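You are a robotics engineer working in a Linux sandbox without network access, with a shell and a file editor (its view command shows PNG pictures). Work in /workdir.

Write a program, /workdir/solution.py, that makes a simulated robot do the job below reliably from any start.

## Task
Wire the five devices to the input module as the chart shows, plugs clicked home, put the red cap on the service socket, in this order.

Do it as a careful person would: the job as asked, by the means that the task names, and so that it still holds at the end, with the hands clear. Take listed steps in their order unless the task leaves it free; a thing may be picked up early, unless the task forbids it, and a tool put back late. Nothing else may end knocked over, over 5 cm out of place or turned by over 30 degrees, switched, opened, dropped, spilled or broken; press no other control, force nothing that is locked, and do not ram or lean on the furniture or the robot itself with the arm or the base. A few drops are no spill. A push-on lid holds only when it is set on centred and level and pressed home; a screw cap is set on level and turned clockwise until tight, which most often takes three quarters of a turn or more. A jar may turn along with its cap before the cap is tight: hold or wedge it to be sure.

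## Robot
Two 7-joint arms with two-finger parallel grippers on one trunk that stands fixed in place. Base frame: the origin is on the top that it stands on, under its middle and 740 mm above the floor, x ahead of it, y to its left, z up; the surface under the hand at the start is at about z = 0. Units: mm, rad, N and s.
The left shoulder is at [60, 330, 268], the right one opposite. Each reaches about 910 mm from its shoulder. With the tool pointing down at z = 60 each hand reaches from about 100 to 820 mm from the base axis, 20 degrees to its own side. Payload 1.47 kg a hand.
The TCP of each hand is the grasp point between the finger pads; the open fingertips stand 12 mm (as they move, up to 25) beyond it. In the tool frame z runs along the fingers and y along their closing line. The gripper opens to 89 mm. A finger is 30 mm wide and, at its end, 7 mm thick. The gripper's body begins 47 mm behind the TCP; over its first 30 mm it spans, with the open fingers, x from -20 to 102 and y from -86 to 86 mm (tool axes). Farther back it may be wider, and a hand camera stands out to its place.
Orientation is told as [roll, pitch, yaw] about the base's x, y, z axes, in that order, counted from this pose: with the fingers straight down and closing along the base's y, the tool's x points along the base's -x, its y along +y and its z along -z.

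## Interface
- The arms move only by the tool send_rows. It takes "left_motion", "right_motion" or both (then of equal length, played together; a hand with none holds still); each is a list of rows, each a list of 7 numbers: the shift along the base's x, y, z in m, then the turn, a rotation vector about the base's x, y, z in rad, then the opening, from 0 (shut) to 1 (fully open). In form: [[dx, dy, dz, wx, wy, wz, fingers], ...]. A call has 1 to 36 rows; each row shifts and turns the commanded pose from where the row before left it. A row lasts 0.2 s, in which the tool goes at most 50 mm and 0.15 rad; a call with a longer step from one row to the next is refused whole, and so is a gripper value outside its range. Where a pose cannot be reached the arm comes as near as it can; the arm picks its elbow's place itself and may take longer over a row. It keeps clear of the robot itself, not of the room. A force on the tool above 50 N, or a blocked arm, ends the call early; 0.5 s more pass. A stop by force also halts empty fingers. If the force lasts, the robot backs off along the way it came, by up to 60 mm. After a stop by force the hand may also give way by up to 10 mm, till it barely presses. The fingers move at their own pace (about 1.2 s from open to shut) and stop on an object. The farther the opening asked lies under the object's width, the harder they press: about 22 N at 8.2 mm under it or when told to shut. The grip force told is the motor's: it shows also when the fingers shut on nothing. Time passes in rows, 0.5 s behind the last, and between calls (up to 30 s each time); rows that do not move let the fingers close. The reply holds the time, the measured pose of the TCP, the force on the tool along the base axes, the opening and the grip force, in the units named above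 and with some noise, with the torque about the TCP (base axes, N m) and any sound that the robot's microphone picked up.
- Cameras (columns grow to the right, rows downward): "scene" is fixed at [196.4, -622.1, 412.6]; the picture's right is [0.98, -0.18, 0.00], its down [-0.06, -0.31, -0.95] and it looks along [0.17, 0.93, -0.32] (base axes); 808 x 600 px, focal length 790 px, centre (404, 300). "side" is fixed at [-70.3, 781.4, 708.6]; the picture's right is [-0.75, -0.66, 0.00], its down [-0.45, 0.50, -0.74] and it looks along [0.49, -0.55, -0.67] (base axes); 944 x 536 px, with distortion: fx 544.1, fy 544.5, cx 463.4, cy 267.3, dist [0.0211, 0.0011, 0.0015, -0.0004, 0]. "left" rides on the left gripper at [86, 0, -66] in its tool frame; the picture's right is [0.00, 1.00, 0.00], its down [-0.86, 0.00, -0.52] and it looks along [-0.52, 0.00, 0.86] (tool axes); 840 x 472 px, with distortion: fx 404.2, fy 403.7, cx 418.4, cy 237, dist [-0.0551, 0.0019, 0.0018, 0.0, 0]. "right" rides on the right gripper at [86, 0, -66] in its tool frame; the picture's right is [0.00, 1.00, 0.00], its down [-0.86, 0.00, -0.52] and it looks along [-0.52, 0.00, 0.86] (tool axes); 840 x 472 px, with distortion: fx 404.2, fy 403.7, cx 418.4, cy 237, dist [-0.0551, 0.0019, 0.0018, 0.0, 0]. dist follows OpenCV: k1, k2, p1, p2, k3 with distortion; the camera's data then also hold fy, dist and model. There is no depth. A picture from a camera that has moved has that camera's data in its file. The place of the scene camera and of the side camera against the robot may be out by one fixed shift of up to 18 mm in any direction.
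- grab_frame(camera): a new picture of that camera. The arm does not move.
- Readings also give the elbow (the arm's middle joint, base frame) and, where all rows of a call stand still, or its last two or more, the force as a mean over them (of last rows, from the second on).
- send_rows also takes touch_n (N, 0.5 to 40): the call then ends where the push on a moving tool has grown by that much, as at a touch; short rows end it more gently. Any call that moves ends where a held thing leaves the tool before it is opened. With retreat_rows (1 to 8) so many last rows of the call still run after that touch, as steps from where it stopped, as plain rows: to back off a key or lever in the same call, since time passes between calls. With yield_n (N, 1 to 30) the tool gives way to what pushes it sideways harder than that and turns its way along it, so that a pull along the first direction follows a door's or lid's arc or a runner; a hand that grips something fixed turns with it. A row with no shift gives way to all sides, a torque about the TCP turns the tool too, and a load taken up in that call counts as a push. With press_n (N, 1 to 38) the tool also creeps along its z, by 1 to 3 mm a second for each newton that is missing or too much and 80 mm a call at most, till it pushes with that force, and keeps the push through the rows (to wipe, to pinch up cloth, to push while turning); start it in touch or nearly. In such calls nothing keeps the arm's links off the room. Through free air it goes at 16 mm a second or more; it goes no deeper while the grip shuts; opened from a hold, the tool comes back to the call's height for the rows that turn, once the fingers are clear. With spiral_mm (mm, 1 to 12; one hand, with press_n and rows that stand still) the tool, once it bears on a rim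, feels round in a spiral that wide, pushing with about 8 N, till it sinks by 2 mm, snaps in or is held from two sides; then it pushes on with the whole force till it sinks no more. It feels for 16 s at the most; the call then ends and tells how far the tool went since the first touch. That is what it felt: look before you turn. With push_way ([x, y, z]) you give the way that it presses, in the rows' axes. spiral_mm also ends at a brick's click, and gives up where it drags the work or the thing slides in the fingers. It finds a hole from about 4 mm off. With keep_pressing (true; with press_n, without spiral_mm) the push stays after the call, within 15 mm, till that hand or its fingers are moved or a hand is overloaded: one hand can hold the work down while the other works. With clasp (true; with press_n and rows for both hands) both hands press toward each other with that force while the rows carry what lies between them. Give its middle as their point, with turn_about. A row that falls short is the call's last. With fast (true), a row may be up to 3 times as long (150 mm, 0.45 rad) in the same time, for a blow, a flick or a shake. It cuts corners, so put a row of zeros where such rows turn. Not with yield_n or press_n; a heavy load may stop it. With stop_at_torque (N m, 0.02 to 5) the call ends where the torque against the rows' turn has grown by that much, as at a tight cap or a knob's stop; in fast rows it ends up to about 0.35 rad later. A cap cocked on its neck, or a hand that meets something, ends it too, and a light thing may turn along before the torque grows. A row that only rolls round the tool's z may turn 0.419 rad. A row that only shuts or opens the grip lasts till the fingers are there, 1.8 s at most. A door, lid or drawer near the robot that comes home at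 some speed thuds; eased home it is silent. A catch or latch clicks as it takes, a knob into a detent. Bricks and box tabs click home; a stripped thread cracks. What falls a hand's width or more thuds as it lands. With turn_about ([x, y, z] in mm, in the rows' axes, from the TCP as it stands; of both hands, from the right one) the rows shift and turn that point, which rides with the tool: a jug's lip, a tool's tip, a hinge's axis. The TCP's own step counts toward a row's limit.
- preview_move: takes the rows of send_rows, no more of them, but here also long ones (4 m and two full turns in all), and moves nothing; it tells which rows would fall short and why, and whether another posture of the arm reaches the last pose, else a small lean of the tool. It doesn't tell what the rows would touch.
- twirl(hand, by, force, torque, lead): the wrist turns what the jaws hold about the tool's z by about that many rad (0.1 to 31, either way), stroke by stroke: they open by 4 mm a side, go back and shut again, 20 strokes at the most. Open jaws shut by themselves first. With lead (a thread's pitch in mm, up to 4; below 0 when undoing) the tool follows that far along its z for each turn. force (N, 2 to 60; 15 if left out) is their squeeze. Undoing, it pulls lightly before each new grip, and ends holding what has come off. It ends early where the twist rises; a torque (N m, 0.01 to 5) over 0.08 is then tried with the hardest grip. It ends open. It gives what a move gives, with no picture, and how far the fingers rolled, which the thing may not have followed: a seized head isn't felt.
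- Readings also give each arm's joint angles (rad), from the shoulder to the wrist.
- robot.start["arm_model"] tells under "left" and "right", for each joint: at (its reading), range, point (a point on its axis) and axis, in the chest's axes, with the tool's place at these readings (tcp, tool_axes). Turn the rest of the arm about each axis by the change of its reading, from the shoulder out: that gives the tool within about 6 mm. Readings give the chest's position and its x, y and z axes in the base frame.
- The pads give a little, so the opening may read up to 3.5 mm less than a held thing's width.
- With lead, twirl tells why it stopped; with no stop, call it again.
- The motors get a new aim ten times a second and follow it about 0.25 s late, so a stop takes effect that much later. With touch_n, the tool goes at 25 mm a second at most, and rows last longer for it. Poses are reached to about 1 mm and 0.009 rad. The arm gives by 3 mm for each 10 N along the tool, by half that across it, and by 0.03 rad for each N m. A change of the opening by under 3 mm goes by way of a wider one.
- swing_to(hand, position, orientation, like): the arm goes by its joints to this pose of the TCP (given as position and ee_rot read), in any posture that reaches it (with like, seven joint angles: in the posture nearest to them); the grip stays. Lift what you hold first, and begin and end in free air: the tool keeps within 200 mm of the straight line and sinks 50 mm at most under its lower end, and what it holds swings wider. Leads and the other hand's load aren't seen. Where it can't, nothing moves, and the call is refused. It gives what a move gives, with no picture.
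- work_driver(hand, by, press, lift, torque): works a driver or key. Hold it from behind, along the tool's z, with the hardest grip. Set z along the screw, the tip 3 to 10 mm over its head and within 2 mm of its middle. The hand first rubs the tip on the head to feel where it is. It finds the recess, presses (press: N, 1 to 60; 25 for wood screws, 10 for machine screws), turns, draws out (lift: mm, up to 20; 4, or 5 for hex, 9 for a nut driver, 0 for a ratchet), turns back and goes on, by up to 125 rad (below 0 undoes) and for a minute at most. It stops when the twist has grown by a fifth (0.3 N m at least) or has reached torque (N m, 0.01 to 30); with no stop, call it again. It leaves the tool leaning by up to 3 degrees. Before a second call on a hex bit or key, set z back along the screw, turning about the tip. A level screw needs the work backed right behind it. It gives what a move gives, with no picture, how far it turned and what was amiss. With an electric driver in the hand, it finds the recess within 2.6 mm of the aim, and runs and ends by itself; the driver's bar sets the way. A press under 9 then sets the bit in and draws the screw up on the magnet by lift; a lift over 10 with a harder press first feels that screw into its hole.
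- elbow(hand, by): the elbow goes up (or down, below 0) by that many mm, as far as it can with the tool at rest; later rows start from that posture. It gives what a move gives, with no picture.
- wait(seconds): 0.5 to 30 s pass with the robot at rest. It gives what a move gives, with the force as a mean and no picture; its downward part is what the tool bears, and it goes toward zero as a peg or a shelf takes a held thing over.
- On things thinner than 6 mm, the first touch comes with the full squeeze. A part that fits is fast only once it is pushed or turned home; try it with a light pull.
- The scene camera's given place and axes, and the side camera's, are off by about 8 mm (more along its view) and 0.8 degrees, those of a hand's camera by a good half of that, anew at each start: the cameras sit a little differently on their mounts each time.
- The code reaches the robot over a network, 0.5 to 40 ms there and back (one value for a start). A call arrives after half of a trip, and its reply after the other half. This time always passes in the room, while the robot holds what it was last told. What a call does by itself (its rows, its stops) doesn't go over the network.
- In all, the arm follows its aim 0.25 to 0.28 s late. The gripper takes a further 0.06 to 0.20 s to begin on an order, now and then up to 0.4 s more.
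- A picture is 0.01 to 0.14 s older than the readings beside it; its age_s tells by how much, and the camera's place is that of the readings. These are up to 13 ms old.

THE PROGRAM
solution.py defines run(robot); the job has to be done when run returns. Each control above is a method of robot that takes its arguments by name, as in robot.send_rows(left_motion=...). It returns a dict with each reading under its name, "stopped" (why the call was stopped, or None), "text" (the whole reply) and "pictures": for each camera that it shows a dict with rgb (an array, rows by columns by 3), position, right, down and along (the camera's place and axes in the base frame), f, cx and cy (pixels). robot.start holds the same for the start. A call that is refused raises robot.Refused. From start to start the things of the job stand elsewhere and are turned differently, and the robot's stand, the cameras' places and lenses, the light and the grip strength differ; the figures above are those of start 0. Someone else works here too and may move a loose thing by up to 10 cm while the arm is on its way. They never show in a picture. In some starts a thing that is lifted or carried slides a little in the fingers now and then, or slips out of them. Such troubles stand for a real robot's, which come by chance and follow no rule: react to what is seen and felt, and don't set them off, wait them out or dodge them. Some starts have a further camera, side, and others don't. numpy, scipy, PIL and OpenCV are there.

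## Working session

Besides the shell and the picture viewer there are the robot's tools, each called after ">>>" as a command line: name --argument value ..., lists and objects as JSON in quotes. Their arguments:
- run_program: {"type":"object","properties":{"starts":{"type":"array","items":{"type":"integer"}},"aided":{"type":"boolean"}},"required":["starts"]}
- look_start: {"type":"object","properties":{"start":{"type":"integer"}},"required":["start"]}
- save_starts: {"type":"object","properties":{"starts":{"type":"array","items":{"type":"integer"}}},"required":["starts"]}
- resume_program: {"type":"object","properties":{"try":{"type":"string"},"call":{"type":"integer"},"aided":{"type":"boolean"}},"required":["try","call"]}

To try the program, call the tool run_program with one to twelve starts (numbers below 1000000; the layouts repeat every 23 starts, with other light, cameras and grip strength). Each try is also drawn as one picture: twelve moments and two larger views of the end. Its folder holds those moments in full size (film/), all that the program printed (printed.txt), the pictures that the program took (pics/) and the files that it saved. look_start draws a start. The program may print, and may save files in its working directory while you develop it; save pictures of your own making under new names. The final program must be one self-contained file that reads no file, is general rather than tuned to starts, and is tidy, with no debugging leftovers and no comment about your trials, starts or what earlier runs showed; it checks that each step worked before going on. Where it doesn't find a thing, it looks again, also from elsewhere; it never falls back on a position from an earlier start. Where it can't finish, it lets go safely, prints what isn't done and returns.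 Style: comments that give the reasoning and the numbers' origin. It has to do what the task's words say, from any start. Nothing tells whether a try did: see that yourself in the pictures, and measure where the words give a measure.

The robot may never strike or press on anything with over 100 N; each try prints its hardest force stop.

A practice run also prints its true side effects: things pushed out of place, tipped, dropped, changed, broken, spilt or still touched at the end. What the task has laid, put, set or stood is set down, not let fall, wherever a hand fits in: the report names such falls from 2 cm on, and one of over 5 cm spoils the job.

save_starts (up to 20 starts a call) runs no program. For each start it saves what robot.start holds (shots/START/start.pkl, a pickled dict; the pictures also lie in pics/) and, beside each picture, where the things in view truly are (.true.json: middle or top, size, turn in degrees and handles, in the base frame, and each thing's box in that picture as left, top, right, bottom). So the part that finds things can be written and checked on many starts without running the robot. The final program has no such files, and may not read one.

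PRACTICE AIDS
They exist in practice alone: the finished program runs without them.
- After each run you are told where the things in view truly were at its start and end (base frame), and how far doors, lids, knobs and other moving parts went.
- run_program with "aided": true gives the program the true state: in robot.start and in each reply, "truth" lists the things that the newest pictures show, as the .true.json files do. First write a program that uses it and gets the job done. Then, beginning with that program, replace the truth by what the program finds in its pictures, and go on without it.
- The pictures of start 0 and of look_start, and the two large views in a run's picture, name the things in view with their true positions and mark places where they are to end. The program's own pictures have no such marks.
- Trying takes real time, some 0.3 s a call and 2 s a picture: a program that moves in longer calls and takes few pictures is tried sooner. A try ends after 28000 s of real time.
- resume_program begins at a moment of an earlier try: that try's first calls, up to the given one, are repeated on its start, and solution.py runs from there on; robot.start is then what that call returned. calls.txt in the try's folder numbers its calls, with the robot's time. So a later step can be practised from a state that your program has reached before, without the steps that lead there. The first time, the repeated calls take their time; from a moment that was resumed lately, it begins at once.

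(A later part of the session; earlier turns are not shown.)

```bash
cd /workdir && cat src/50_hand.py src/40_plan.py
```

```text
# ---------------------------------------------------------------- the hands

FULL_GAP = 88.7
TOOL_DOWN = np.diag([-1.0, 1.0, -1.0])  # the tool's axes where its orientation reads zero
TRAVEL_Z = 175.0  # before the station nothing but the arms is nearly this high

# The last joint cannot pass the place where the hand heads the way of the forearm. So an arm has
# two postures, with the elbow outside or inside the hand, and changes between them by a swing.
# Each has: joint angles (the same for both arms), a resting place and the span of y that it serves
# well, both in the base frame with y counted toward the arm's own side.
POSTURES = {
    "inward": ((0.9, -0.99, -0.62, 2.31, -0.51, 1.7, -2.69), (330, 380, 330), (-130, 380)),
    "outward": ((-0.95, -0.66, 0.16, 2.31, 0.1, 1.48, 2.32), (280, 520, 330), (330, 620)),
}
# The elbow is folded as far as it goes when the wrist, 247 mm behind the TCP in the arm's model, is
# 215 mm from the shoulder. To come nearer still, the arm drops its elbow toward the table.
LEFT_SHOULDER, WRIST_BEHIND, LEAST_FOLD = np.array([60.0, 330, 268]), 247.0, 212.0


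@dataclass
class Pose:
    """The TCP and the tool's axes, as columns."""
    tcp: np.ndarray
    axes: np.ndarray

    def moved(self, shift):
        return Pose(self.tcp + shift, self.axes)

    def at_height(self, z):
        return self.moved((z - self.tcp[2]) * UP)

    def to_tool(self, thing):
        return Plug((thing.centre - self.tcp) @ self.axes, thing.axis @ self.axes)

    def from_tool(self, thing):
        return Plug(self.tcp + self.axes @ thing.centre, self.axes @ thing.axis)


def aim(x, y, z, tilt=0, heading=0, roll=0):
    """A pose with the camera behind the fingers; with a tilt these point ahead as well as down."""
    return Pose(np.array([x, y, z], float), turn(UP, heading) @ turn(AHEAD, roll) @ turn(LEFT, -tilt) @ TOOL_DOWN)


def heard(reply, sound):
    return any(line.startswith("heard") and sound in line for line in reply["text"].splitlines())


class Hand:
    """One arm with its gripper and camera, addressed in the station's frame."""

    def __init__(self, robot, name):
        self.robot, self.name = robot, name
        self.side = 1 if name == "left" else -1
        self.reply = robot.start
        self.gap = FULL_GAP
        self.calibration = np.zeros(10)
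        self.pops = []  # where the hand was when a latch was heard to let go

    def call(self, control, **arguments):
        """Use a control of the robot, keep its readings and listen for latches."""
        self.reply = getattr(self.robot, control)(**arguments)
        if heard(self.reply, "pop"):
            self.pops.append(self.pose.tcp)
        return self.reply

    def reading(self, what):
        return np.array(self.reply[f"{self.name}_{what}"], float)

    @property
    def to_base(self):
        return turn(UP, self.calibration[9])

    def from_base(self, pose):
        return Pose((pose.tcp - self.calibration[6:9]) @ self.to_base, self.to_base.T @ pose.axes)

    @property
    def pose(self):
        axes = Rotation.from_euler("xyz", self.reading("ee_rot")).as_matrix() @ TOOL_DOWN
        return self.from_base(Pose(self.reading("position"), axes))

    @property
    def posture(self):
        return "inward" if self.reading("joint angles")[6] < 0 else "outward"

    def holds(self, width):
        """Whether the shut fingers stand as they do on a thing of this width."""
        return width - 2 < self.reading("opening") < width + 2.5

    def own_side(self, y):
        """A y of the station as the distance from the robot's middle toward this arm's side."""
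        return self.side * (y + self.calibration[7])

    def rows(self, way, step, swing):
        """Rows from the measured pose through the way's poses; so errors do not add up."""
        rows, here = [], self.pose
        for there in way:
            shift = self.to_base @ (there.tcp - here.tcp)
            spin = self.to_base @ Rotation.from_matrix(there.axes @ here.axes.T).as_rotvec()
            count = int(max(np.linalg.norm(shift) / step, np.linalg.norm(spin) / swing)) + 1
            rows += [[*(shift / count / 1000).tolist(), *(spin / count).tolist(), self.gap / FULL_GAP]] * count
            here = there
        return rows

    def fold(self, *way):
        """The least distance of the wrist from its shoulder on the way through these poses."""
        wrists = np.array([pose.tcp - WRIST_BEHIND * pose.axes[:, 2] for pose in (*way, way[-1])])
        between = np.linspace(wrists[:-1], wrists[1:], 12) @ self.to_base.T + self.calibration[6:9]
        return np.linalg.norm(between - LEFT_SHOULDER * (1, self.side, 1), axis=2).min()

    def reaches(self, *way):
        if self.fold(*way) < LEAST_FOLD:
            return False
        preview = self.robot.preview_move(**{f"{self.name}_motion": self.rows(way, 1000, 4)})
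        return "fall short" not in preview["text"]

    def move(self, *way, gap=None, step=45, settle=2, **feel):
        """Go through these poses, then stand still for some rows. Only a touch may end it early.

        A long move misses its end by some 1.5 mm in each direction, a short one by half of that.
        """
        if way and self.fold(self.pose, *way) < min(LEAST_FOLD - 10, self.fold(self.pose) - 2):
            raise OutOfReach(f"the {self.name} hand would come too near its shoulder")
        if gap is not None:
            self.gap = gap
        rows = self.rows(way, step, 0.14) + [[0] * 6 + [self.gap / FULL_GAP]] * settle
        for first in range(0, len(rows), 36):
            stopped = self.call("send_rows", **{f"{self.name}_motion": rows[first:first + 36]}, **feel)["stopped"]
            if stopped and feel and "passed its limit" not in stopped and "left the tool" not in stopped:
                break
            if stopped:
                raise Trouble(stopped)
        if way and "out of reach" in self.reply["text"] and np.linalg.norm(self.pose.tcp - way[-1].tcp) > 4:
            raise OutOfReach(f"the {self.name} arm fell short")
        return self.reply

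    def travel(self, goal, **options):
        """Go to a pose by way of the travelling height."""
        here = self.pose
        if np.linalg.norm(goal.tcp[:2] - here.tcp[:2]) < 40:
            return self.move(goal, **options)
        way = [pose.at_height(TRAVEL_Z) for pose in (here, goal) if pose.tcp[2] < TRAVEL_Z - 10]
        return self.move(*way, goal, **options)

    def resting_place(self, posture):
        x, y, z = POSTURES[posture][1]
        return aim(x, self.side * y, z)

    def swing(self, posture):
        self.call("swing_to", hand=self.name, position=self.resting_place(posture).tcp.tolist(),
                  orientation=[0, 0, 0], like=list(POSTURES[posture][0]))

    def park(self):
        place = self.from_base(self.resting_place(self.posture))
        if np.linalg.norm(self.pose.tcp - place.tcp) > 20:
            try:
                self.travel(place, settle=0)
            except OutOfReach:
                # A swing may stray by 200 mm and sink by 50, so it starts above the tallest device.
                with contextlib.suppress(OutOfReach):
                    self.move(self.pose.at_height(place.tcp[2]), settle=0)
                self.swing(self.posture)

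    def take_posture(self, posture):
        """Park with this posture's very joint angles; the elbow drifts in use, up to the joints' ends."""
        self.park()
        if np.abs(self.reading("joint angles") - POSTURES[posture][0]).max() > 0.25:
            self.swing(posture)

    def look(self):
        picture = self.robot.grab_frame(camera=self.name)["pictures"][self.name]
        return View(picture, float(self.reading("opening")), self.calibration)

    def look_down(self, x, ys, z=TRAVEL_Z, tilt=-18, gap=FULL_GAP):
        """Pictures of the bench from above these places, or from as near as the posture allows."""
        low, high = POSTURES[self.posture][2]
        own = self.own_side(np.array(ys, float))
        # Closer than 300 mm ahead of the base the wrist meets its own shoulder, and nearer than
        # 75 mm to the faces the gripper's back would stand over the tallest device.
        x = np.clip(x, -130, -75)
        ys = np.array(ys) + self.side * (max(low - 70 - own.min(), 0) + min(high + 50 - own.max(), 0))
        views = []
        for y in sorted(ys, key=lambda y: abs(y - self.pose.tcp[1])):
            with contextlib.suppress(OutOfReach):
                self.travel(aim(x, y, z, tilt), gap=gap)
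            views.append(self.look())
        return views

    def calibrate(self, station):
        """Find the sockets, given a rough place of the station, and fit the camera's mount to them.

        Turning and tilting the hand between the pictures tells the mount's errors from the station's.
        """
        self.calibration[6:10] = station
        middle = self.side * np.clip(self.own_side(self.side * 60), -30, 170) - station[1]
        for x, aside, z in ((-160, 0, 200), (-150, -110, 220), (-150, 110, 220), (-130, -220, 260)):
            self.travel(aim(x, middle + self.side * aside, z, 22), gap=0)
            view = self.look()
            row = match_socket_row(view)
            if row:
                break
        else:
            raise Trouble(f"the {self.name} camera does not find the sockets")
        self.calibration[6:9] += self.to_base @ row[0]
        self.calibration[9] += row[1]
        view.place(self.calibration)
        sightings = [sight_sockets(view, 12)]
        self.calibration, error = adjust(self.calibration, sightings)
        middle = self.side * np.clip(self.own_side(self.side * 40), -30, 190) - self.calibration[7]
        for x, aside, z, *angles in ((-115, -60, 115, 30, 25, 0), (-115, 60, 115, 30, -25, 0),
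                                     (-85, 25, 90, 22, 0, 0), (-80, -25, TRAVEL_Z, -10, 0, 12 * self.side)):
            pose = aim(x, middle + aside, z, *angles)
            if self.reaches(pose):
                with contextlib.suppress(OutOfReach):
                    self.move(pose)
                sightings.append(sight_sockets(self.look(), 12 if len(sightings) < 3 else 6))
                self.calibration, error = adjust(self.calibration, sightings)
        if sum(len(points) for _, points, _ in sightings) < 15 or error > 0.8:
            raise Trouble(f"the {self.name} camera could not be calibrated")


# ---------------------------------------------------------------- the order of the plugs
#
# The leads are light and stiff, and a seated plug pops out when some 5 N bear on its tail. So the
# order matters: a wired cable hangs over what lies before its socket, a lead that is lifted drags
# the one on top of it, and a plug carried over the lead on top of its own twists the two together.
# Where no order avoids that, a plug is first staged: laid down before its own socket.

LYING, STAGED, WIRED = range(3)
LANE_X = -85.0  # plugs travel sideways with their middle here, the nose 10 mm behind wired tails
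ALONG_PLUG = np.array([[NOSE], [14], [0], [-14]])


def staged(socket):
    return Plug(np.array([-80.0, SOCKET_Y[socket], NUT_R]), AHEAD)


def lead_course(first, second):
    """The lead from nose to nose, seen from above: a Bezier curve as long as the cable."""
    t = np.linspace(0, 1, 48)[:, None]
    handles = np.arange(10.0, 300, 5)[:, None, None]
    a, b = first.at(TAIL), second.at(TAIL)
    curves = ((1 - t) ** 3 * a + 3 * (1 - t) ** 2 * t * (a - handles * first.axis)
              + 3 * (1 - t) * t ** 2 * (b - handles * second.axis) + t ** 3 * b)
    lengths = np.linalg.norm(np.diff(curves, axis=1), axis=2).sum(1)
    cable = curves[np.abs(lengths - CABLE_LENGTH).argmin()]
    return np.vstack([first.at(ALONG_PLUG), cable, second.at(ALONG_PLUG[::-1])])[:, :2]


def crossings(line, other):
    """Where along a polyline, from 0 to 1, another one crosses it."""
    line, other = line @ (1, 1j), other @ (1, 1j)
    side = lambda a, b: ((b[None] - a[:-1, None]) * np.diff(a).conj()[:, None]).imag > 0
    first, second = side(line, other), side(other, line)
    crossed = (first[:, 1:] != first[:, :-1]) & (second[:, 1:] != second[:, :-1]).T
    return np.nonzero(crossed)[0] / (len(line) - 1)


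def finger_cost(plug, course, wired):
    """How badly another lead, with these ends wired, is in the way of fingers that take this plug."""
    offset = course - plug.at(-6)[:2]
    along = unit(plug.axis[:2])
    # The open fingers cover 34 x 44 mm of the table; at the height of a socket they are wider.
    inside = np.minimum(17 - np.abs(offset @ along), 22 - np.abs(offset @ (-along[1], along[0])))
    run = np.concatenate([[0], np.cumsum(np.linalg.norm(np.diff(course, axis=0), axis=1))])
    from_end = np.array([run, run[-1] - run])
    on_plug, from_socket = from_end.min(0) < 50, np.where(np.array(wired)[:, None], from_end, np.inf).min(0)
    inside += np.where(on_plug, NUT_R, CABLE_R) + 8 * ramp(from_socket, 110, 60)
    weight = 3 + 5 * np.maximum(on_plug, ramp(from_socket, 230, 130)) + 8 * ramp(from_socket, 90, 60)
    return (weight * ramp(inside, -10, 8) ** 2).max()


def carry_path(start, goal):
    return np.array([start.centre[:2], (LANE_X, start.centre[1]), (LANE_X, goal.centre[1]), goal.centre[:2]])


def plan_moves(plugs, wired):
    """For each move (socket, STAGED or WIRED) that can come next, the least cost of the whole job.

    plugs gives for every socket the plug meant for it. This is dynamic programming over the
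    3^10 states of the ten plugs. The costs rank the risks: 2.5 for handling a plug once more,
    about 3 for disturbing a loose cable, 8 and more for bearing on a plug or on a wired cable.
    """
    sockets = [socket for pair in CHART.values() for socket in pair]
    leads = list(CHART)
    poses = [(plugs[socket], staged(socket), seated(socket)) for socket in sockets]
    now = [WIRED if socket in wired else LYING for socket in sockets]
    pairs = list(itertools.product(range(3), repeat=2))
    courses = [{(a, b): lead_course(poses[2 * k][a], poses[2 * k + 1][b]) for a, b in pairs} for k in range(5)]

    @functools.cache
    def crossed(end, state, mate, j, other):
        """Where lead j crosses this end's lead, from 0 at this end to 1 at its mate."""
        k, second = divmod(end, 2)
        own = courses[k][mate, state][::-1] if second else courses[k][state, mate]
        return crossings(own, courses[j][other])

    def burial(end, mate, j, other):
        """How near its plug lead j lies over an end that has not been moved, from 0 (not at all) to 1."""
        covers, at_present = poses[end][LYING].covers, (now[2 * j], now[2 * j + 1])
        nearness = lambda mate, other: ramp(crossed(end, LYING, mate, j, other).min(initial=1), 0.6, 0.1)
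        if other == at_present:
            return ramp(covers.get(leads[j], np.inf), 220, 20)
        # What is moved comes to lie on top, unless this end is on top of it already.
        return nearness(mate, other) * (leads[j] in covers or nearness(now[end ^ 1], at_present) == 0)

    @functools.cache
    def in_the_way(end, state, j, other):
        return finger_cost(poses[end][state], courses[j][other], [mode == WIRED for mode in other])

    def spread(table, ends):
        """A table over the states of some plugs, shaped to broadcast over those of all ten."""
        return table.transpose(np.argsort(ends)).reshape([3 if end in ends else 1 for end in range(10)])

    def move_cost(end, start, goal):
        beside = [finger_cost(poses[end][start], mate.at(ALONG_PLUG)[:, :2], (False, False)) for mate in poses[end ^ 1]]
        total = spread(np.float32(beside) + 2.5 * (goal == STAGED), (end ^ 1,))
        path = carry_path(poses[end][start], poses[end][goal])
        for j in set(range(5)) - {end // 2}:
            table = np.zeros((3, 3, 3), np.float32)
            for other in pairs:
                passes = len(crossings(path, courses[j][other])) > 0
                fingers = in_the_way(end, start, j, other) + (goal == STAGED) * in_the_way(end, goal, j, other)
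                for mate in range(3):
                    over = passes or len(crossed(end, goal, mate, j, other)) > len(crossed(end, start, mate, j, other))
                    buried = burial(end, mate, j, other) * (start == LYING)
                    twists, drags = 7 * over * np.sqrt(buried), 3 * buried ** 2 * (other != (WIRED, WIRED))
                    table[(mate, *other)] = fingers + 1.5 * over + twists + drags
            total = total + spread(table, (end ^ 1, 2 * j, 2 * j + 1))
        return total

    moves = {(end, start, goal): move_cost(end, start, goal) for end in range(10) if sockets[end] not in wired
             for start, goal in itertools.combinations(range(3), 2)}
    where = lambda end, state: (slice(None),) * end + (slice(state, state + 1),)
    remaining = np.full((3,) * 10, np.inf, np.float32)
    remaining[(WIRED,) * 10] = 0
    for _ in range(20):  # no plan has more moves
        for (end, start, goal), cost in moves.items():
            here = remaining[where(end, start)]
            np.minimum(here, cost + remaining[where(end, goal)], out=here)
    at = lambda end, state: (*now[:end], state, *now[end + 1:])
    return {(sockets[end], goal): float(cost[at(end, 0)] + remaining[at(end, goal)])
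            for (end, start, goal), cost in moves.items() if start == LYING}
```

```bash
cd /workdir && cat src/60_grasp.py
```

```text
# ---------------------------------------------------------------- grasps and the room they need

OPEN_GAP = 25.0  # 5 mm of play on either side of a plug
HOVER = 52.0  # lifted by this, the fingertips are above all cables
NEAR_COVER = 70.0  # a lead that crosses farther behind a plug leaves it slack enough to pass over

# Boxes are pairs of their lowest and highest corner. These are the housings and their feet.
HOUSING_BOXES = np.array([((-ahead, y - half - aside, -50), (HOUSING_DEPTH, y + half + aside, height))
                          for y, half, top in HOUSINGS for ahead, aside, height in ((0, 0, top), FOOT_MARGIN)], float)
# In the tool's frame, as the side camera shows them: the gripper's body, its motor and its camera.
BODY_BOXES = np.array([((-25, -50, -130), (25, 50, -47)), ((-56, -25, -130), (-25, 25, -78)),
                       ((25, -35, -105), (102, 35, -64))], float)


def finger_boxes(gap):
    """The tips, the pads and two pairs of links in the tool's frame, each pair with what lies between."""
    tip = fingertip_reach(gap)
    return np.array([((-15, -gap / 2 - thick, tip - far), (15, gap / 2 + thick, tip - near))
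                     for thick, near, far in ((7, 0, 12), (11, 12, 33), (24, 36, 55), (41, 60, 80))])


def box_points(xs, ys, zs, spacing):
    """Points that fill a box, its corners among them."""
    return box_corners(*(np.linspace(a, b, int(abs(b - a) / spacing) + 2) for a, b in (xs, ys, zs)))


@functools.cache
def gripper_points(gap):
    return np.concatenate([box_points(*box.T, 9) for box in finger_boxes(gap)]
                          + [box_points(*box.T, 20) for box in BODY_BOXES])


def distances(points, boxes):
    """From each point to the nearest box; below zero inside one."""
    beyond = np.maximum(boxes[:, 0] - points[:, None], points[:, None] - boxes[:, 1])
    return (np.linalg.norm(np.maximum(beyond, 0), axis=2) + np.minimum(beyond.max(2), 0)).min(1)


def housing_room(pose, gap, lifts=(0, 25, HOVER)):
    """The least distance from the gripper, also when lifted by so much, to the housings."""
    points = np.concatenate([pose.tcp + lift * UP + gripper_points(gap) @ pose.axes.T for lift in lifts])
    return distances(points[points[:, 0] > -25], HOUSING_BOXES).min(initial=20)


def beads(plugs):
    """Middles and radii of balls that together fill these plugs."""
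    places = np.arange(TAIL - 4, NOSE, 4)
    radii = np.interp(places, (TAIL - 4, TAIL, NECK, SHOULDER + 2, NUT_FRONT - 4, NUT_FRONT + 2),
                      (CABLE_R, TAIL_R, NECK_R, BODY_R, NUT_R, NOSE_R))
    return np.reshape([plug.at(places[:, None]) for plug in plugs], (-1, 3)), np.tile(radii, len(plugs))


def plug_room(pose, gap, plugs, lifts=(0, 10, 20, 30, 40)):
    """The least distance from the gripper, also when lifted by so much, to these plugs."""
    middles, radii = beads(plugs)
    boxes = np.concatenate([finger_boxes(gap), BODY_BOXES])
    return min((distances((middles - pose.tcp - lift * UP) @ pose.axes, boxes) - radii).min(initial=20)
               for lift in lifts)


def tip_height(pose):
    return (pose.tcp + box_corners(*finger_boxes(2 * NUT_R)[0].T) @ pose.axes.T)[:, 2].min()


def holding(grip, place, roll=0):
    """The pose that brings a plug, held at grip in the tool's frame, to this place."""
    across = unit(np.cross(grip.axis, UP))
    in_tool = np.array([grip.axis, across, np.cross(grip.axis, across)])
    axes = turn(UP, place.heading) @ turn(LEFT, -place.pitch) @ turn(AHEAD, roll) @ in_tool
    return Pose(place.centre - axes @ grip.centre, axes)


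def plugging_pose(grip, socket, wired):
    """(pose, roll, room) with the plug home. The hand rolls round the plug to pass a tall device."""
    others = [seated(other) for other in wired - {socket}]
    options = []
    for roll in (0, -15, -30, -38, 15, 30):
        pose = holding(grip, seated(socket), roll)
        options.append((pose, roll, min(housing_room(pose, OPEN_GAP, (0, 25)), plug_room(pose, OPEN_GAP, others))))
        if options[-1][2] > 4:
            break
    return max(options, key=lambda option: option[2] - 0.02 * abs(option[1]))


@dataclass
class Grasp:
    pose: Pose
    gap: float
    cost: float
    grip: Plug = None  # the plug in the tool's frame
    pluggable: bool = False  # else the plug can only be laid down better
    pull: np.ndarray = None  # the shift that draws the plug clear


# Where along a plug the pads may take it, and the cost. The best is the front of the body, with
# the pads 8 mm short of the nut's front, so that they do not meet the housing.
GRASP_PLACES = {-6: 0, -10: 0.4, -3: 0.4, -14: 1.2, 8: 0.5, 18: 2}


def over_thing(point, tilt, heading, depth):
    """The pose with the fingertips so far beyond this point, or as near to that as the table allows."""
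    pose = aim(*point, tilt, heading)
    pose = pose.moved((depth - fingertip_reach(2 * NUT_R)) * pose.axes[:, 2])
    return pose.moved(min(tip_height(pose), 0) / -pose.axes[2, 2] * pose.axes[:, 2])


def shoulder_tilts(point):
    """Tilted with its wrist ahead, the hand reaches what lies too near its own shoulder."""
    return [-12, -25] if point[0] < -130 else []


def crowding(pose, gap, wired, loose):
    """The cost of fingers that meet a wired plug or a loose one."""
    return (14 * ramp(plug_room(pose, gap, [seated(socket) for socket in wired]), 4, -3)
            + 10 * ramp(plug_room(pose, gap, loose), 3, -3))


def plug_grasps(plug, lead, wired, loose, views):
    """Ways to take this plug from among the other things. The views, if any, show the cables."""
    # A plug is drawn back before it is lifted if its nose is in a socket or under something.
    caught = plug.centre[2] > 25 or plug.at(NOSE)[0] > -8 or plug.hooked
    grasps, pull = [], caught * (2 * UP - 28 * plug.axis * (1, 1, 0))
    for flip, s, gap in itertools.product((0, 180), GRASP_PLACES, (OPEN_GAP, 20.0)):
        heading, pitch = (plug.heading + flip + 180) % 360 - 180, plug.pitch * (-1 if flip else 1)
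        if abs(heading) > 115:
            continue
        # A tilt of 10 degrees to the plug keeps the gripper's back off the devices when plugging.
        for tilt in [pitch + 10, pitch + 3, pitch + 17, 24] + [10] * int(abs(pitch) > 10) + shoulder_tilts(plug.centre):
            pose = over_thing(plug.at(s), tilt, heading, 7.5)
            if not -26 < tilt < 33 or housing_room(pose, gap) < 1.5:
                continue
            cost = (GRASP_PLACES[s] + 0.1 * abs(tilt - pitch - 10) + 0.7 * (gap < OPEN_GAP) + 2 * bool(flip)
                    + crowding(pose, gap, wired, loose) + cable_cost(pose, gap, views, set(CHART) - {lead}))
            grasps.append(Grasp(pose, gap, cost, pose.to_tool(plug), s < 0 < tilt - pitch < 25 and not flip, pull))
    return grasps


def cable_grasps(plug, lead, wired, loose, views):
    """Ways to draw a plug out backward, by its cable, from under or among other leads."""
    gap, others, grasps = 16.0, set(CHART) - {lead}, []
    cover = max((run for run in plug.covers.values() if run < NEAR_COVER), default=TAIL)
    length = max(cover + NOSE - TAIL + 8, 55)
    anchors = [seated(socket).at(TAIL - 25) for socket in CHART[lead] if socket in wired]
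    for k in range(3, 22, 2):
        point, way = plug.cable[k], plug.cable[k + 2] - plug.cable[k - 2]
        heading = np.degrees(np.arctan2(way[1], way[0]))
        if point[2] > 24 or showing(views, lead, plug.cable[None, k - 2:k + 3]).mean() < 0.6:
            continue
        for tilt in [0, 12] + shoulder_tilts(point - length * AHEAD):
            pose = over_thing(point, tilt, (heading + 90) % 180 - 90, 40)
            if housing_room(pose, gap) < 3 or (tilt < 0 and point[0] > -110):
                continue
            # The pads close on all that is between them, and they have to be behind the cover.
            cost = (0.1 * k + 0.06 * abs(tilt) + 6 * (k * TRACE_STEP < cover + 22) + crowding(pose, gap, wired, loose)
                    + cable_cost(pose, gap, views, others, between=25))
            for veer in (0, -30, 30, -60, 60):
                pull = length * pointing(heading + veer, 0)
                swept = point + np.linspace(0.3, 1, 12)[:, None, None] * pull + np.arange(6.0, 42, 3)[:, None] * UP
                ploughing = clutter(views, others, swept).max() + crowding(pose.moved(pull), gap, wired, loose) / 4
                slack = [CABLE_LENGTH - k * TRACE_STEP - np.linalg.norm(point + pull - anchor) for anchor in anchors]
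                if pull[0] < 0 and min(slack, default=np.inf) > 60:
                    grasps.append(Grasp(pose, gap, cost + abs(veer) / 40 + 2 * ploughing, pull=pull))
    return grasps


def cable_cost(pose, gap, views, leads, between=1.5):
    """About 3 for each cable that the fingers would come down on, and so much for one between them."""
    if not views:
        return 0
    tip, half, cost = fingertip_reach(gap), gap / 2, 0
    for weight, across in ((3, (half, half + 10)), (3, (-half - 10, -half)), (between, (-half, half))):
        sole = pose.tcp + box_points((-16, 16), across, (tip, tip), 2)[::2] @ pose.axes.T
        columns = sole[:, None] + np.arange(1.0, 48, 3)[:, None] * UP
        # A cable along the whole finger covers 32 x 4.4 mm, which is 35 of these columns.
        cost += weight * min(clutter(views, leads, columns).max(1).sum() / 35, 1.5)
    return cost


def is_hooked(plug, lead, views):
    """Whether another cable passes over the plug's front, so that lifting it would hook that cable."""
    front = plug.at(np.arange(2.0, NOSE + 16, 2)[:, None])
    columns = front[:, None] + np.arange(3.0, 42, 3)[:, None] * UP
    aside = 11 * unit(np.cross(plug.axis, UP))  # clear of the plug's own nose, which is black
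    return all(clutter(views, set(CHART) - {lead}, columns + side * aside).max() > 0.6 for side in (-1, 1))


def laid_at(grip, place):
    """The place, with the plug's nose raised if else the hand would lean toward the devices."""
    pitch = max(np.degrees(np.arcsin(-grip.axis[2])), 0)
    return Plug(place.centre - SHOULDER * np.sin(np.radians(pitch)) * UP, pointing(place.heading, pitch))


def carrying_way(grip, start, place, roll=0):
    """Poses that take a held plug over the wired cables, which are up to 48 mm high, to a place."""
    lane = lambda x, y, heading: Plug(np.array([min(x, LANE_X), y, 57.0]), pointing(heading, place.pitch))
    here = start.from_tool(grip)
    way = [start.moved((57 - here.centre[2]) * UP)]
    if here.centre[0] > LANE_X - 20:
        way.append(holding(grip, lane(LANE_X, here.centre[1], (here.heading + place.heading) / 2)))
    return way + [holding(grip, lane(*place.centre[:2], place.heading), roll), holding(grip, place, roll)]


def cap_grasp(centre, tilt, heading=0):
    """The fingertips stay 4 mm above the cap's rim, and so above the module in the end."""
    return over_thing(centre, tilt, heading, CAP_HEIGHT / 2 - 4)


def holding_cap(grip, centre):
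    """The pose that brings the cap, held at grip in the tool's frame, upright to this place."""
    axes = Rotation.align_vectors([UP], [TOOL_DOWN @ grip.axis])[0].as_matrix() @ TOOL_DOWN
    return Pose(centre - axes @ grip.centre, axes)


def cap_way(start, end):
    """Poses that take the cap along the lane, just above the cables, to 25 mm over its place."""
    low = 85.0
    high = max(low, end.tcp[2] + 25)
    lane = lambda pose, z: Pose(np.array([LANE_X, pose.tcp[1], z]), end.axes)
    return [start.at_height(low), lane(start, low), lane(end, low), lane(end, high), end.at_height(high),
            end.moved(25 * UP)]
```

```bash
cd /workdir && cat src/70_job.py
```

```text
# ---------------------------------------------------------------- the job

LEAD_OF = {socket: lead for lead, pair in CHART.items() for socket in pair}
NOSE_LENGTH = NOSE - NUT_FRONT
PUSH_N = 20  # the latches take at 12 to 15 N
CAP_GAP = 2 * CAP_R + 12
# Where the cap can wait: beyond the last device, so that no wired cable hangs over it.
CAP_SPOTS = [(x, SOCKET_Y["PORTE"] - aside, CAP_HEIGHT / 2)
             for x, aside in ((-25, 75), (-70, 65), (-15, 110), (-120, 65))]


def backed_off(socket, gap):
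    """The plug lined up with its socket, the nose this far before the face."""
    return Plug(seated(socket).at(-NOSE_LENGTH - gap), AHEAD)


def is_in_mouth(plug, socket):
    """Whether the plug's nose is in this socket, home or not."""
    return np.linalg.norm(plug.at(NOSE - NOSE_LENGTH / 2) - socket_point(socket)) < 12


class Job:
    def __init__(self, robot):
        self.hands = {name: Hand(robot, name) for name in ("left", "right")}
        self.hand = self.hands["left"]  # the one at work; the other is parked
        self.failures = (Trouble, robot.Refused)
        self.loose = {lead: [] for lead in CHART}  # plugs as last seen
        self.wired = set()
        self.setbacks = dict.fromkeys(SOCKET_Y, 0)
        self.stagings = dict.fromkeys(SOCKET_Y, 0)
        self.misses = []  # where a grasp came to nothing
        self.pressed_again = set()
        self.cap = None
        self.capped = False

    # ------------------------------------------------------------ arms

    def engage(self, name, posture, ys=()):
        """Put one arm to work in this posture. If it is to reach far across, the other gives way."""
        hand, other = self.hands[name], self.hands["right" if name == "left" else "left"]
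        other.park()
        if any(hand.own_side(y) < -170 for y in ys) and other.posture == "inward":
            hand.park()
            other.take_posture("outward")
        hand.take_posture(posture)
        self.hand = hand

    def arm_choices(self, ys):
        """The (arm, posture) that may serve all these places, the likeliest first."""
        strains = {}
        for (name, hand), posture in itertools.product(self.hands.items(), POSTURES):
            low, high = POSTURES[posture][2]
            own = hand.own_side(np.array(ys))
            beyond = max(low - own.min(), own.max() - high, 0)
            if beyond < 230:
                change = 10 * (hand is not self.hand) + 25 * (posture != hand.posture)
                strains[name, posture] = beyond + change + 0.05 * abs(own.mean() - (low + high) / 2)
        return sorted(strains, key=strains.get)

    def engage_able(self, ys, ways, setbacks=0):
        """Engage an arm that reaches all poses of one of these ways, if any does. Setbacks give others a turn."""
        choices = self.arm_choices(ys)
        for name, posture in choices[setbacks // 2:] + choices[:setbacks // 2]:
            if any(self.hands[name].fold(*way) >= LEAST_FOLD for way in ways):
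                self.engage(name, posture, ys)
                if any(self.hand.reaches(*way) for way in ways):
                    return True
        return False

    def look_over(self, x, y):
        """A stereo pair from above this place, seen between the open fingers; its base runs across the cables."""
        return self.hand.look_down(x, (y - 35, y + 35), tilt=np.interp(x, (-70, -30), (-18, -10)))

    # ------------------------------------------------------------ what lies where

    def get_bearings(self):
        """Calibrate both hands and take stock, each on its own half of the bench."""
        station = (430, 0, 0, 0)  # only where to start looking: about the middle of the arms' reach
        for hand in self.hands.values():
            hand.park()
        views = []
        for name in self.hands:
            self.engage(name, "inward")
            self.hand.calibrate(station)
            station = self.hand.calibration[6:10]
            views += self.scan_half()
        self.take_stock(views)

    def scan_half(self, shift=0):
        ys = (10, 130, 250) if self.hand.side > 0 else (-110, -230, -350)
        low, high = POSTURES[self.hand.posture][2]
        own = np.clip(self.hand.own_side(np.array(ys) + shift), low, high + 40)
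        return self.hand.look_down(-130, self.hand.side * own - self.hand.calibration[7], 235 + abs(shift), -28, gap=0)

    def survey(self, shift=0):
        """Look over the whole bench again."""
        views = []
        for name in sorted(self.hands, key=lambda name: name != self.hand.name):
            self.engage(name, "inward")
            views += self.scan_half(shift)
        self.take_stock(views)

    def take_stock(self, views):
        self.loose = {lead: [] for lead in CHART}
        self.update(views)
        self.cap = find_cap(views)

    def update(self, views, strict=False):
        """Bring up to date what these pictures show: which plugs are home, and where the others are."""
        for socket in sorted(self.wired):
            out = seating(views, LEAD_OF[socket], socket)
            # How far a plug stands out is seen to about 0.7 mm; one that seems nearly home gets one more press.
            if out is not None and out > (1.4 if strict and socket not in self.pressed_again else 3):
                print(f"The plug in {socket} is not quite home.")
                self.wired.remove(socket)
                self.pressed_again.add(socket)
        for lead, sockets in CHART.items():
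            homes = [seated(socket) for socket in sockets if socket in self.wired]
            if len(homes) == 2:
                self.loose[lead] = []
                continue
            seen = [plug for plug in find_plugs(views, lead) if plug.score > 0.45 and plug.centre[0] < -8
                    and all(np.linalg.norm(plug.centre - home.centre) > 20 for home in homes)]
            for plug in seen[:2 - len(homes)]:
                plug.cable = trace_cable(views, lead, plug)
                plug.covers = find_covers(views, lead, plug)
                plug.hooked = is_hooked(plug, lead, views)
            unseen = [plug for plug in self.loose[lead]
                      if sum(view.shows_well(plug.centre, 25) for view in views) < 2
                      and all(np.linalg.norm(plug.centre - other.centre) > 40 for other in seen)]
            self.loose[lead] = (seen + unseen)[:2 - len(homes)]

    def assignment(self):
        """The plug for each socket, such that no lead crosses itself; None if a plug is missing."""
        plugs = {socket: seated(socket) for socket in self.wired}
        for lead, sockets in CHART.items():
            free = sorted(set(sockets) - self.wired, key=SOCKET_Y.get)
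            if len(self.loose[lead]) < len(free):
                return None
            plugs.update(zip(free, sorted(self.loose[lead], key=lambda plug: plug.at(-50)[1])))
        return plugs

    def choose_move(self, favourite=None):
        """(socket, plug, STAGED or WIRED) of the best next move."""
        for shift in (0, 40, -40, None):
            plugs = self.assignment()
            if plugs:
                break
            if shift is None:
                raise Trouble("a plug is nowhere to be seen")
            self.survey(shift)
        costs = plan_moves(plugs, self.wired)
        for socket, goal in costs:
            costs[socket, goal] += (0.002 * abs(plugs[socket].centre[1] - self.hand.pose.tcp[1])
                                    + 2.5 * self.setbacks[socket] - 1.5 * (socket == favourite)
                                    + 6 * self.stagings[socket] * (goal == STAGED))
        socket, goal = min(costs, key=costs.get)
        return socket, plugs[socket], goal

    def courses(self):
        plugs = self.assignment()
        return {lead: lead_course(*(plugs[socket] for socket in pair)) for lead, pair in CHART.items()}

    def loose_things(self, but):
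        """All loose plugs but one, and the cap."""
        things = [plug for plugs in self.loose.values() for plug in plugs] + [self.cap]
        return [thing for thing in things if thing is not None and thing is not but]

    def check_wiring(self):
        """Look at every socket from close by; plugs that are not home count as loose again."""
        before = set(self.wired)
        for y in sorted((245, 25, -280), key=lambda y: abs(y - self.hand.pose.tcp[1])):
            if any(abs(SOCKET_Y[socket] - y) < 130 for socket in self.wired):
                self.engage(*self.arm_choices((y,))[0])
                self.update(self.hand.look_down(-90, (y - 45, y + 45), tilt=-5), strict=True)
        pops = [place for hand in self.hands.values() for place in hand.pops]
        for hand in self.hands.values():
            hand.pops.clear()
        if len(pops) > len(before - self.wired):
            # A plug can lose its latch without coming out: those near the sound are pressed again.
            for socket in sorted(self.wired):
                if any(abs(SOCKET_Y[socket] - place[1]) < 110 for place in pops):
                    self.wired.remove(socket)
                    self.loose[LEAD_OF[socket]].append(seated(socket))

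    # ------------------------------------------------------------ taking and leaving things

    def take(self, pose, width, what):
        """Come down from above on a thing of this width and shut the fingers on it, and on nothing else."""
        hand = self.hand
        self.misses.append(pose.tcp)
        # The first move ends with the fingertips just over the thing; the short second one is truer,
        # and slow, as the tips may meet the table.
        for height, step in ((17, 8), (0, 3)):
            goal = pose.moved(height * UP)
            hand.move(goal.at_height(hand.pose.tcp[2]), goal, step=step, settle=0, touch_n=4)
            if hand.pose.tcp[2] > goal.tcp[2] + 6:
                raise Trouble(f"something is in the fingers' way to {what}")
        hand.move(gap=0, settle=1)
        if not hand.holds(width):
            raise Trouble(f"the fingers missed {what}")
        self.misses.pop()

    def put_down(self, pose):
        """Lower the held thing till it, or the fingertips, all but touch the table, and let go."""
        pose = pose.moved((1 + max(-tip_height(pose), 0)) * UP)
        self.hand.move(pose.moved(14 * UP), step=20, settle=0)
        self.hand.move(pose, step=2.5, settle=0, touch_n=4)
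        self.let_go()

    def let_go(self):
        hand = self.hand
        hand.move(gap=float(hand.reading("opening")) + 10, settle=1)
        out = hand.pose.moved(-35 * hand.pose.axes[:, 2])
        hand.move(out, out.moved(30 * UP - 10 * AHEAD), step=25, settle=0)

    def push_home(self, way, width):
        """Push along the way, feeling round in a spiral if stopped at the mouth. True if it clicks."""
        if not self.hand.holds(width):
            raise Trouble("what the fingers held has slipped")
        push_way = (self.hand.to_base @ way).tolist()
        return heard(self.hand.move(press_n=PUSH_N, spiral_mm=5, push_way=push_way), "snap")

    def recover(self):
        """After a setback: set down what is held, before the sockets, and get clear."""
        hand = self.hand
        here = hand.pose
        if hand.gap == 0 and hand.reading("opening") > 2:
            if here.tcp[2] > 45:
                back = here.moved(min(LANE_X - here.tcp[0], 0) * AHEAD)
                heading = np.degrees(np.arctan2(-here.axes[1, 0], -here.axes[0, 0]))
                level = aim(*back.tcp, 10 * (hand.reading("opening") < NUT_R + CAP_R), heading)
                hand.move(back, level, step=20, settle=0)
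                self.put_down(level.at_height(0))
            else:
                self.let_go()
        elif here.tcp[2] < TRAVEL_Z - 10:
            hand.move(here.moved(-10 * here.axes[:, 2]), here.at_height(TRAVEL_Z), step=25, settle=0)

    # ------------------------------------------------------------ moving one plug

    def free_place(self, socket, plug, y):
        """A spot near the lane, at about this y, where the plug can be laid down and taken up again."""
        others = [(course, [end in self.wired for end in CHART[lead]])
                  for lead, course in self.courses().items() if lead != LEAD_OF[socket]]
        things = beads(self.loose_things(plug))[0]

        def cost(place):
            # Let go, a plug swings round by up to 40 degrees and rolls, as its cable relaxes.
            swung = [Plug(place.centre, pointing(heading, 0)) for heading in (-35, 0, 35)]
            nearest = np.linalg.norm(place.at(ALONG_PLUG)[:, None] - things, axis=2).min(initial=100)
            return (sum(finger_cost(lying, *other) for lying in swung for other in others) / 3
                    + 8 * ramp(nearest, 45, 15) + 0.03 * np.linalg.norm(place.centre[:2] - (LANE_X, y)))

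        return min((Plug(np.array([x, y + aside, NUT_R]), AHEAD) for x in (-80, -105, -130)
                    for aside in range(-60, 61, 15)), key=cost)

    def destinations(self, socket, plug, goal):
        """Where the plug might be taken, the wanted place first, then ever humbler ones."""
        if goal == WIRED:
            yield seated(socket)
        for share in (1, 0.5, 0):
            place = self.free_place(socket, plug, plug.centre[1] + share * (SOCKET_Y[socket] - plug.centre[1]))
            yield place
        yield Plug(place.centre, pointing(plug.heading - np.clip(plug.heading, -70, 70), 0))

    def ranked(self, find_grasps, socket, plug, views):
        grasps = find_grasps(plug, LEAD_OF[socket], self.wired, self.loose_things(plug), views)
        for grasp in grasps:
            grasp.cost += 4 * sum(np.linalg.norm(grasp.pose.tcp - miss) < 10 for miss in self.misses)
        return sorted(grasps, key=lambda grasp: grasp.cost)

    def suitable(self, grasps, socket, place):
        """(grasp, poses to go through) of the best grasps that can serve this place, one for each tilt."""
        plugging, options = is_in_mouth(place, socket), []
        for grasp in grasps:
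            # Laying the plug down first, with the best grasp, costs about 3.
            if grasp.cost > grasps[0].cost + (3 if plugging else 7):
                break
            if any(np.allclose(grasp.pose.axes, other.pose.axes) for other, _ in options):
                continue
            _, roll, room = plugging_pose(grasp.grip, socket, self.wired) if plugging else (None, 0, np.inf)
            if room > 3 and (grasp.pluggable or not plugging):
                clear, end = grasp.pose.moved(grasp.pull), place if plugging else laid_at(grasp.grip, place)
                options.append((grasp, [grasp.pose.at_height(TRAVEL_Z), grasp.pose, clear,
                                        *carrying_way(grasp.grip, clear, end, roll)]))
        return options

    def bring_arm(self, socket, plug, goal):
        """Engage an arm that can make this move, or else one that can look at the plug."""
        grasps, setbacks = self.ranked(plug_grasps, socket, plug, []), self.setbacks[socket]
        for place in self.destinations(socket, plug, goal):
            ways = [way for _, way in self.suitable(grasps, socket, place)]
            if self.engage_able((plug.centre[1], place.centre[1]), ways, setbacks):
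                return
        choices = self.arm_choices((plug.centre[1],))
        self.engage(*choices[setbacks % len(choices)], (plug.centre[1],))

    def move_a_plug(self):
        socket, plug, goal = self.choose_move()
        try:
            # What the look from above shows may change the plan.
            for _ in range(4):
                self.bring_arm(socket, plug, goal)
                views, looked_at = self.look_over(*plug.centre[:2]), (self.hand, plug)
                self.update(views)
                socket, plug, goal = self.choose_move(socket)
                if self.hand is looked_at[0] and np.linalg.norm(plug.centre - looked_at[1].centre) < 45:
                    break
            else:
                raise Trouble("the plugs keep changing their places")
            self.carry_out(socket, plug, goal, views)
        except self.failures:
            self.setbacks[socket] += 1
            raise

    def draw_out(self, socket, plug, views, worth):
        """Draw the plug out backward by its cable, if that costs less than it is worth. True if done."""
        hand, lead = self.hand, LEAD_OF[socket]
        worth -= 2.5 + 2 * self.stagings[socket]
        if worth < 0 or plug.cable is None:
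            return False
        for grasp in self.ranked(cable_grasps, socket, plug, views):
            if grasp.cost > worth:
                break
            if hand.reaches(grasp.pose.at_height(TRAVEL_Z), grasp.pose, grasp.pose.moved(grasp.pull)):
                hand.travel(grasp.pose.moved(HOVER * UP), gap=grasp.gap)
                self.take(grasp.pose, 2 * CABLE_R, f"the {lead} cable")
                self.stagings[socket] += 1
                # A pull of 5 N means that the plug is caught or the cable taut, and pops nothing yet.
                start = hand.pose
                with contextlib.suppress(OutOfReach):
                    hand.move(start.moved(grasp.pull / 5 + 10 * UP), start.moved(grasp.pull + 10 * UP),
                              step=8, settle=0, touch_n=5)
                plug.centre = plug.centre + (hand.pose.tcp - start.tcp) * (1, 1, 0)
                plug.cable, plug.covers, plug.hooked = None, {}, False
                self.put_down(hand.pose.at_height(start.tcp[2]))
                return True
        return False

    def carry_out(self, socket, plug, goal, views):
        hand, lead = self.hand, LEAD_OF[socket]
        grasps = self.ranked(plug_grasps, socket, plug, views)
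        for place in self.destinations(socket, plug, goal):
            grasp = next((grasp for grasp, way in self.suitable(grasps, socket, place) if hand.reaches(*way)), None)
            if grasp:
                break
        path, courses = carry_path(plug, place), self.courses()
        twists = any(run < NEAR_COVER and len(crossings(path, courses[other])) for other, run in plug.covers.items())
        if self.draw_out(socket, plug, views, (grasp or grasps[0]).cost + 7 * twists if grasps else 30):
            return
        if not grasp:
            raise Trouble(f"no way to take the plug for {socket}")
        refuge = self.free_place(socket, plug, SOCKET_Y[socket])
        grip = self.pick(lead, plug, grasp, views)
        self.loose[lead] = [other for other in self.loose[lead] if other is not plug]
        try:
            if is_in_mouth(plug, socket) and is_in_mouth(place, socket):
                # A plug that was home already does not click again.
                if self.push_home(AHEAD, 2 * NUT_R) or place.centre[0] - plug.centre[0] < 2.5:
                    return self.leave_home(socket)
            if grasp.pull.any():
                hand.move(hand.pose.moved(grasp.pull), step=10, settle=0)
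            if not is_in_mouth(place, socket):
                return self.lay_down(socket, grip, place)
            if self.plug_in(socket, grip):
                return self.leave_home(socket)
            self.lay_down(socket, grip, refuge)
        except self.failures:
            self.loose[lead].append(Plug(np.array([LANE_X, hand.pose.tcp[1], NUT_R]), AHEAD))
            raise
        raise Trouble(f"the plug does not go into {socket}")

    def leave_home(self, socket):
        self.let_go()
        self.wired.add(socket)

    def lay_down(self, socket, grip, place):
        *way, end = carrying_way(grip, self.hand.pose, laid_at(grip, place))
        self.hand.move(*way, step=25, settle=0)
        self.put_down(end)
        self.loose[LEAD_OF[socket]].append(place)
        self.stagings[socket] += 1

    def pick(self, lead, plug, grasp, views):
        """Take hold of the plug after a last look, as it may have been moved; return it in the tool's frame."""
        hand = self.hand
        hand.travel(grasp.pose.moved(HOVER * UP), gap=grasp.gap)
        view = hand.look()
        now = fit_plug([view, *views], lead, plug, (1, 1, 1, 2, 2))
        if view.shows(now.centre) and edge_match(view, lead, now.centre[None], now.axis[None], 1.5)[0] < 0.3:
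            raise Trouble(f"the {lead} plug is no longer where it was")
        self.take(grasp.pose.moved((now.centre - plug.centre) * (1, 1, 0)), 2 * NUT_R, f"the {lead} plug")
        grip = hand.pose.to_tool(now)
        return Plug(grip.centre * (1, 0, 1), unit(grip.axis * (1, 0, 1)))  # the pads have lined it up

    def plug_in(self, socket, grip):
        """Carry the held plug to its socket and push it home. True if it has clicked."""
        hand, lead = self.hand, LEAD_OF[socket]
        _, roll, _ = plugging_pose(grip, socket, self.wired)
        hand.move(*carrying_way(grip, hand.pose, backed_off(socket, 22), roll), step=25)
        for _ in range(2):
            # The plug may have slid or pitched between the pads, so it is measured before each push.
            held = fit_held_plug(hand.look(), lead, hand.pose.from_tool(grip))
            grip = hand.pose.to_tool(held)
            home, _, room = plugging_pose(grip, socket, self.wired)
            if held.score < 0.5 or room < 0 or abs(held.pitch) > 25:
                break
            hand.move(*(home.moved(-(NOSE_LENGTH + gap) * AHEAD) for gap in (14, 5)), step=8)
            if self.push_home(AHEAD, 2 * NUT_R):
                return True
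            hand.move(hand.pose.moved(-12 * AHEAD), home.moved(-(NOSE_LENGTH + 22) * AHEAD), step=8)
        return False

    def wire(self):
        if any(hand.pops for hand in self.hands.values()):
            self.check_wiring()
        self.move_a_plug()
        if len(self.wired) == len(SOCKET_Y):
            self.check_wiring()

    # ------------------------------------------------------------ the cap

    def pick_cap(self, goal):
        """Take the cap from above with an arm that reaches the goal; return it in the tool's frame, and the views."""
        def way(pose):
            end = holding_cap(pose.to_tool(self.cap), goal)
            return [pose.at_height(TRAVEL_Z), pose, *cap_way(pose, end), end]

        place = self.cap.centre
        tilts = [0] + shoulder_tilts(place)
        if not self.engage_able((place[1], goal[1]), [way(cap_grasp(place, tilt)) for tilt in tilts]):
            raise Trouble("no arm reaches the cap")
        hand, views = self.hand, self.look_over(*place[:2])
        self.cap = seen = find_cap(views)
        if seen is None or np.linalg.norm(seen.centre[:2] - place[:2]) > 45:
            raise Trouble("the cap is no longer where it was")

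        def cost(pose):
            plugs = self.loose_things(seen) + [seated(socket) for socket in self.wired]
            room = min(housing_room(pose, CAP_GAP), plug_room(pose, CAP_GAP, plugs))
            return cable_cost(pose, CAP_GAP, views, CHART) + 2 * (1 + pose.axes[0, 0]) + 20 * ramp(room, 6, 0)

        poses = [cap_grasp(seen.centre, tilt, heading) for tilt in tilts for heading in range(-75, 76, 15)]
        pose = next((pose for pose in sorted(poses, key=cost) if hand.reaches(*way(pose))), None)
        if pose is None:
            raise Trouble("the cap is out of reach")
        hand.travel(pose.moved(HOVER * UP), gap=CAP_GAP)
        view = hand.look()
        now = fit_cap([view, *views], seen)
        if cap_match(view, now.centre[None], UP[None], 1.5)[0] < 0.4:
            raise Trouble("the cap is no longer where it was")
        self.take(pose.moved((now.centre - seen.centre) * (1, 1, 0)), 2 * CAP_R, "the cap")
        grip = hand.pose.to_tool(now)
        return Plug(grip.centre * (1, 0, 1), grip.axis), views

    def cap_lies_badly(self):
        """Whether cables will come to hang over the cap, or only a tilted hand may reach it."""
        return self.cap is not None and (self.cap.centre[1] > SOCKET_Y["PORTE"] - 45 or shoulder_tilts(self.cap.centre))

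    def set_cap_aside(self):
        grip, views = self.pick_cap(CAP_SPOTS[0])
        around = box_points((-17, 17), (-26, 26), (3, 3), 3)[None]
        spot = np.array(min(CAP_SPOTS, key=lambda spot: clutter(views, [*CHART, "red"], spot + around).sum() // 10))
        pose = holding_cap(grip, spot)
        self.hand.move(*cap_way(self.hand.pose, pose), step=25, settle=0)
        self.put_down(pose)
        self.cap = Plug(spot, UP)

    def put_cap_on(self):
        for shift in (0, 40, -40):
            if self.cap is None:
                self.survey(shift)
        if self.cap is None:
            raise Trouble("the cap is nowhere to be seen")
        if shoulder_tilts(self.cap.centre):
            self.set_cap_aside()
        grip, _ = self.pick_cap(CAP_HOME)
        hand = self.hand
        hand.move(*cap_way(hand.pose, holding_cap(grip, CAP_HOME)), step=30)
        for _ in range(3):
            # Between the pads a thing slides downward rather than sideways.
            held = fit_cap([hand.look()], hand.pose.from_tool(grip), (0.02, 0, 0.004), hand.pose.axes[:, 1], lean=6)
            grip = hand.pose.to_tool(held)
            if held.score < 0.5 or held.pitch < 70:
                raise Trouble("the cap sits badly in the fingers")
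            home = holding_cap(grip, CAP_HOME)
            hand.move(home.moved((SERVICE_LENGTH + 5) * UP), step=8)
            clicked = self.push_home(-UP, 2 * CAP_R)
            # The cap may also slide up between the pads before its latch takes.
            if clicked or hand.pose.tcp[2] < home.tcp[2] + 2:
                self.let_go()
                return self.check_cap(clicked)
            hand.move(hand.pose.moved(12 * UP), home.moved(25 * UP), step=8)
        raise Trouble("the cap does not go on")

    def check_cap(self, clicked):
        """See that the cap is on; if it has not clicked, press it with the shut fingertips."""
        hand = self.hand
        hand.move(aim(-20, 0, 140, 20), gap=60)
        cap = fit_cap([hand.look()], Plug(CAP_HOME, UP), (0.1, 0, 0))
        if cap.score < 0.5 or np.linalg.norm(cap.centre - CAP_HOME) > 5:
            self.cap = None
            raise Trouble("the cap is not on the service socket")
        if not clicked:
            touching = aim(*CAP_HOME).moved((CAP_HEIGHT / 2 + fingertip_reach(0)) * UP)
            above = [pose.at_height(TRAVEL_Z) for pose in (hand.pose, touching)]
            hand.move(*above, touching.moved(8 * UP), gap=0, step=20)
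            hand.move(press_n=PUSH_N, settle=12)
            hand.move(touching.at_height(TRAVEL_Z), step=20)
        self.capped = True

    # ------------------------------------------------------------ all of it

    def persist(self, step, done, setbacks):
        """Repeat a step until it is done or has gone wrong so many times."""
        for _ in range(40):
            if done() or setbacks == 0:
                break
            try:
                step()
            except self.failures as trouble:
                print(f"Setback: {trouble}.")
                setbacks -= 1
                for _ in range(3):
                    with contextlib.suppress(*self.failures):
                        self.recover()
                        break
        return done()

    def do(self):
        if not self.persist(self.get_bearings, lambda: any(self.loose.values()), 3):
            return
        self.persist(self.set_cap_aside, lambda: not self.cap_lies_badly(), 3)
        if self.persist(self.wire, lambda: len(self.wired) == len(SOCKET_Y), 14):
            self.persist(self.put_cap_on, lambda: self.capped, 6)

    def finish(self):
        for hand in self.hands.values():
            with contextlib.suppress(*self.failures):
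                hand.park()
        undone = [f"the {LEAD_OF[socket]} plug in {socket}" for socket in SOCKET_Y if socket not in self.wired]
        undone += ["the cap on the service socket"] * (not self.capped)
        print("Not done: " + ", ".join(undone) + "." if undone else "All ten plugs are home and the cap is on.")


def run(robot):
    job = Job(robot)
    job.do()
    job.finish()
```

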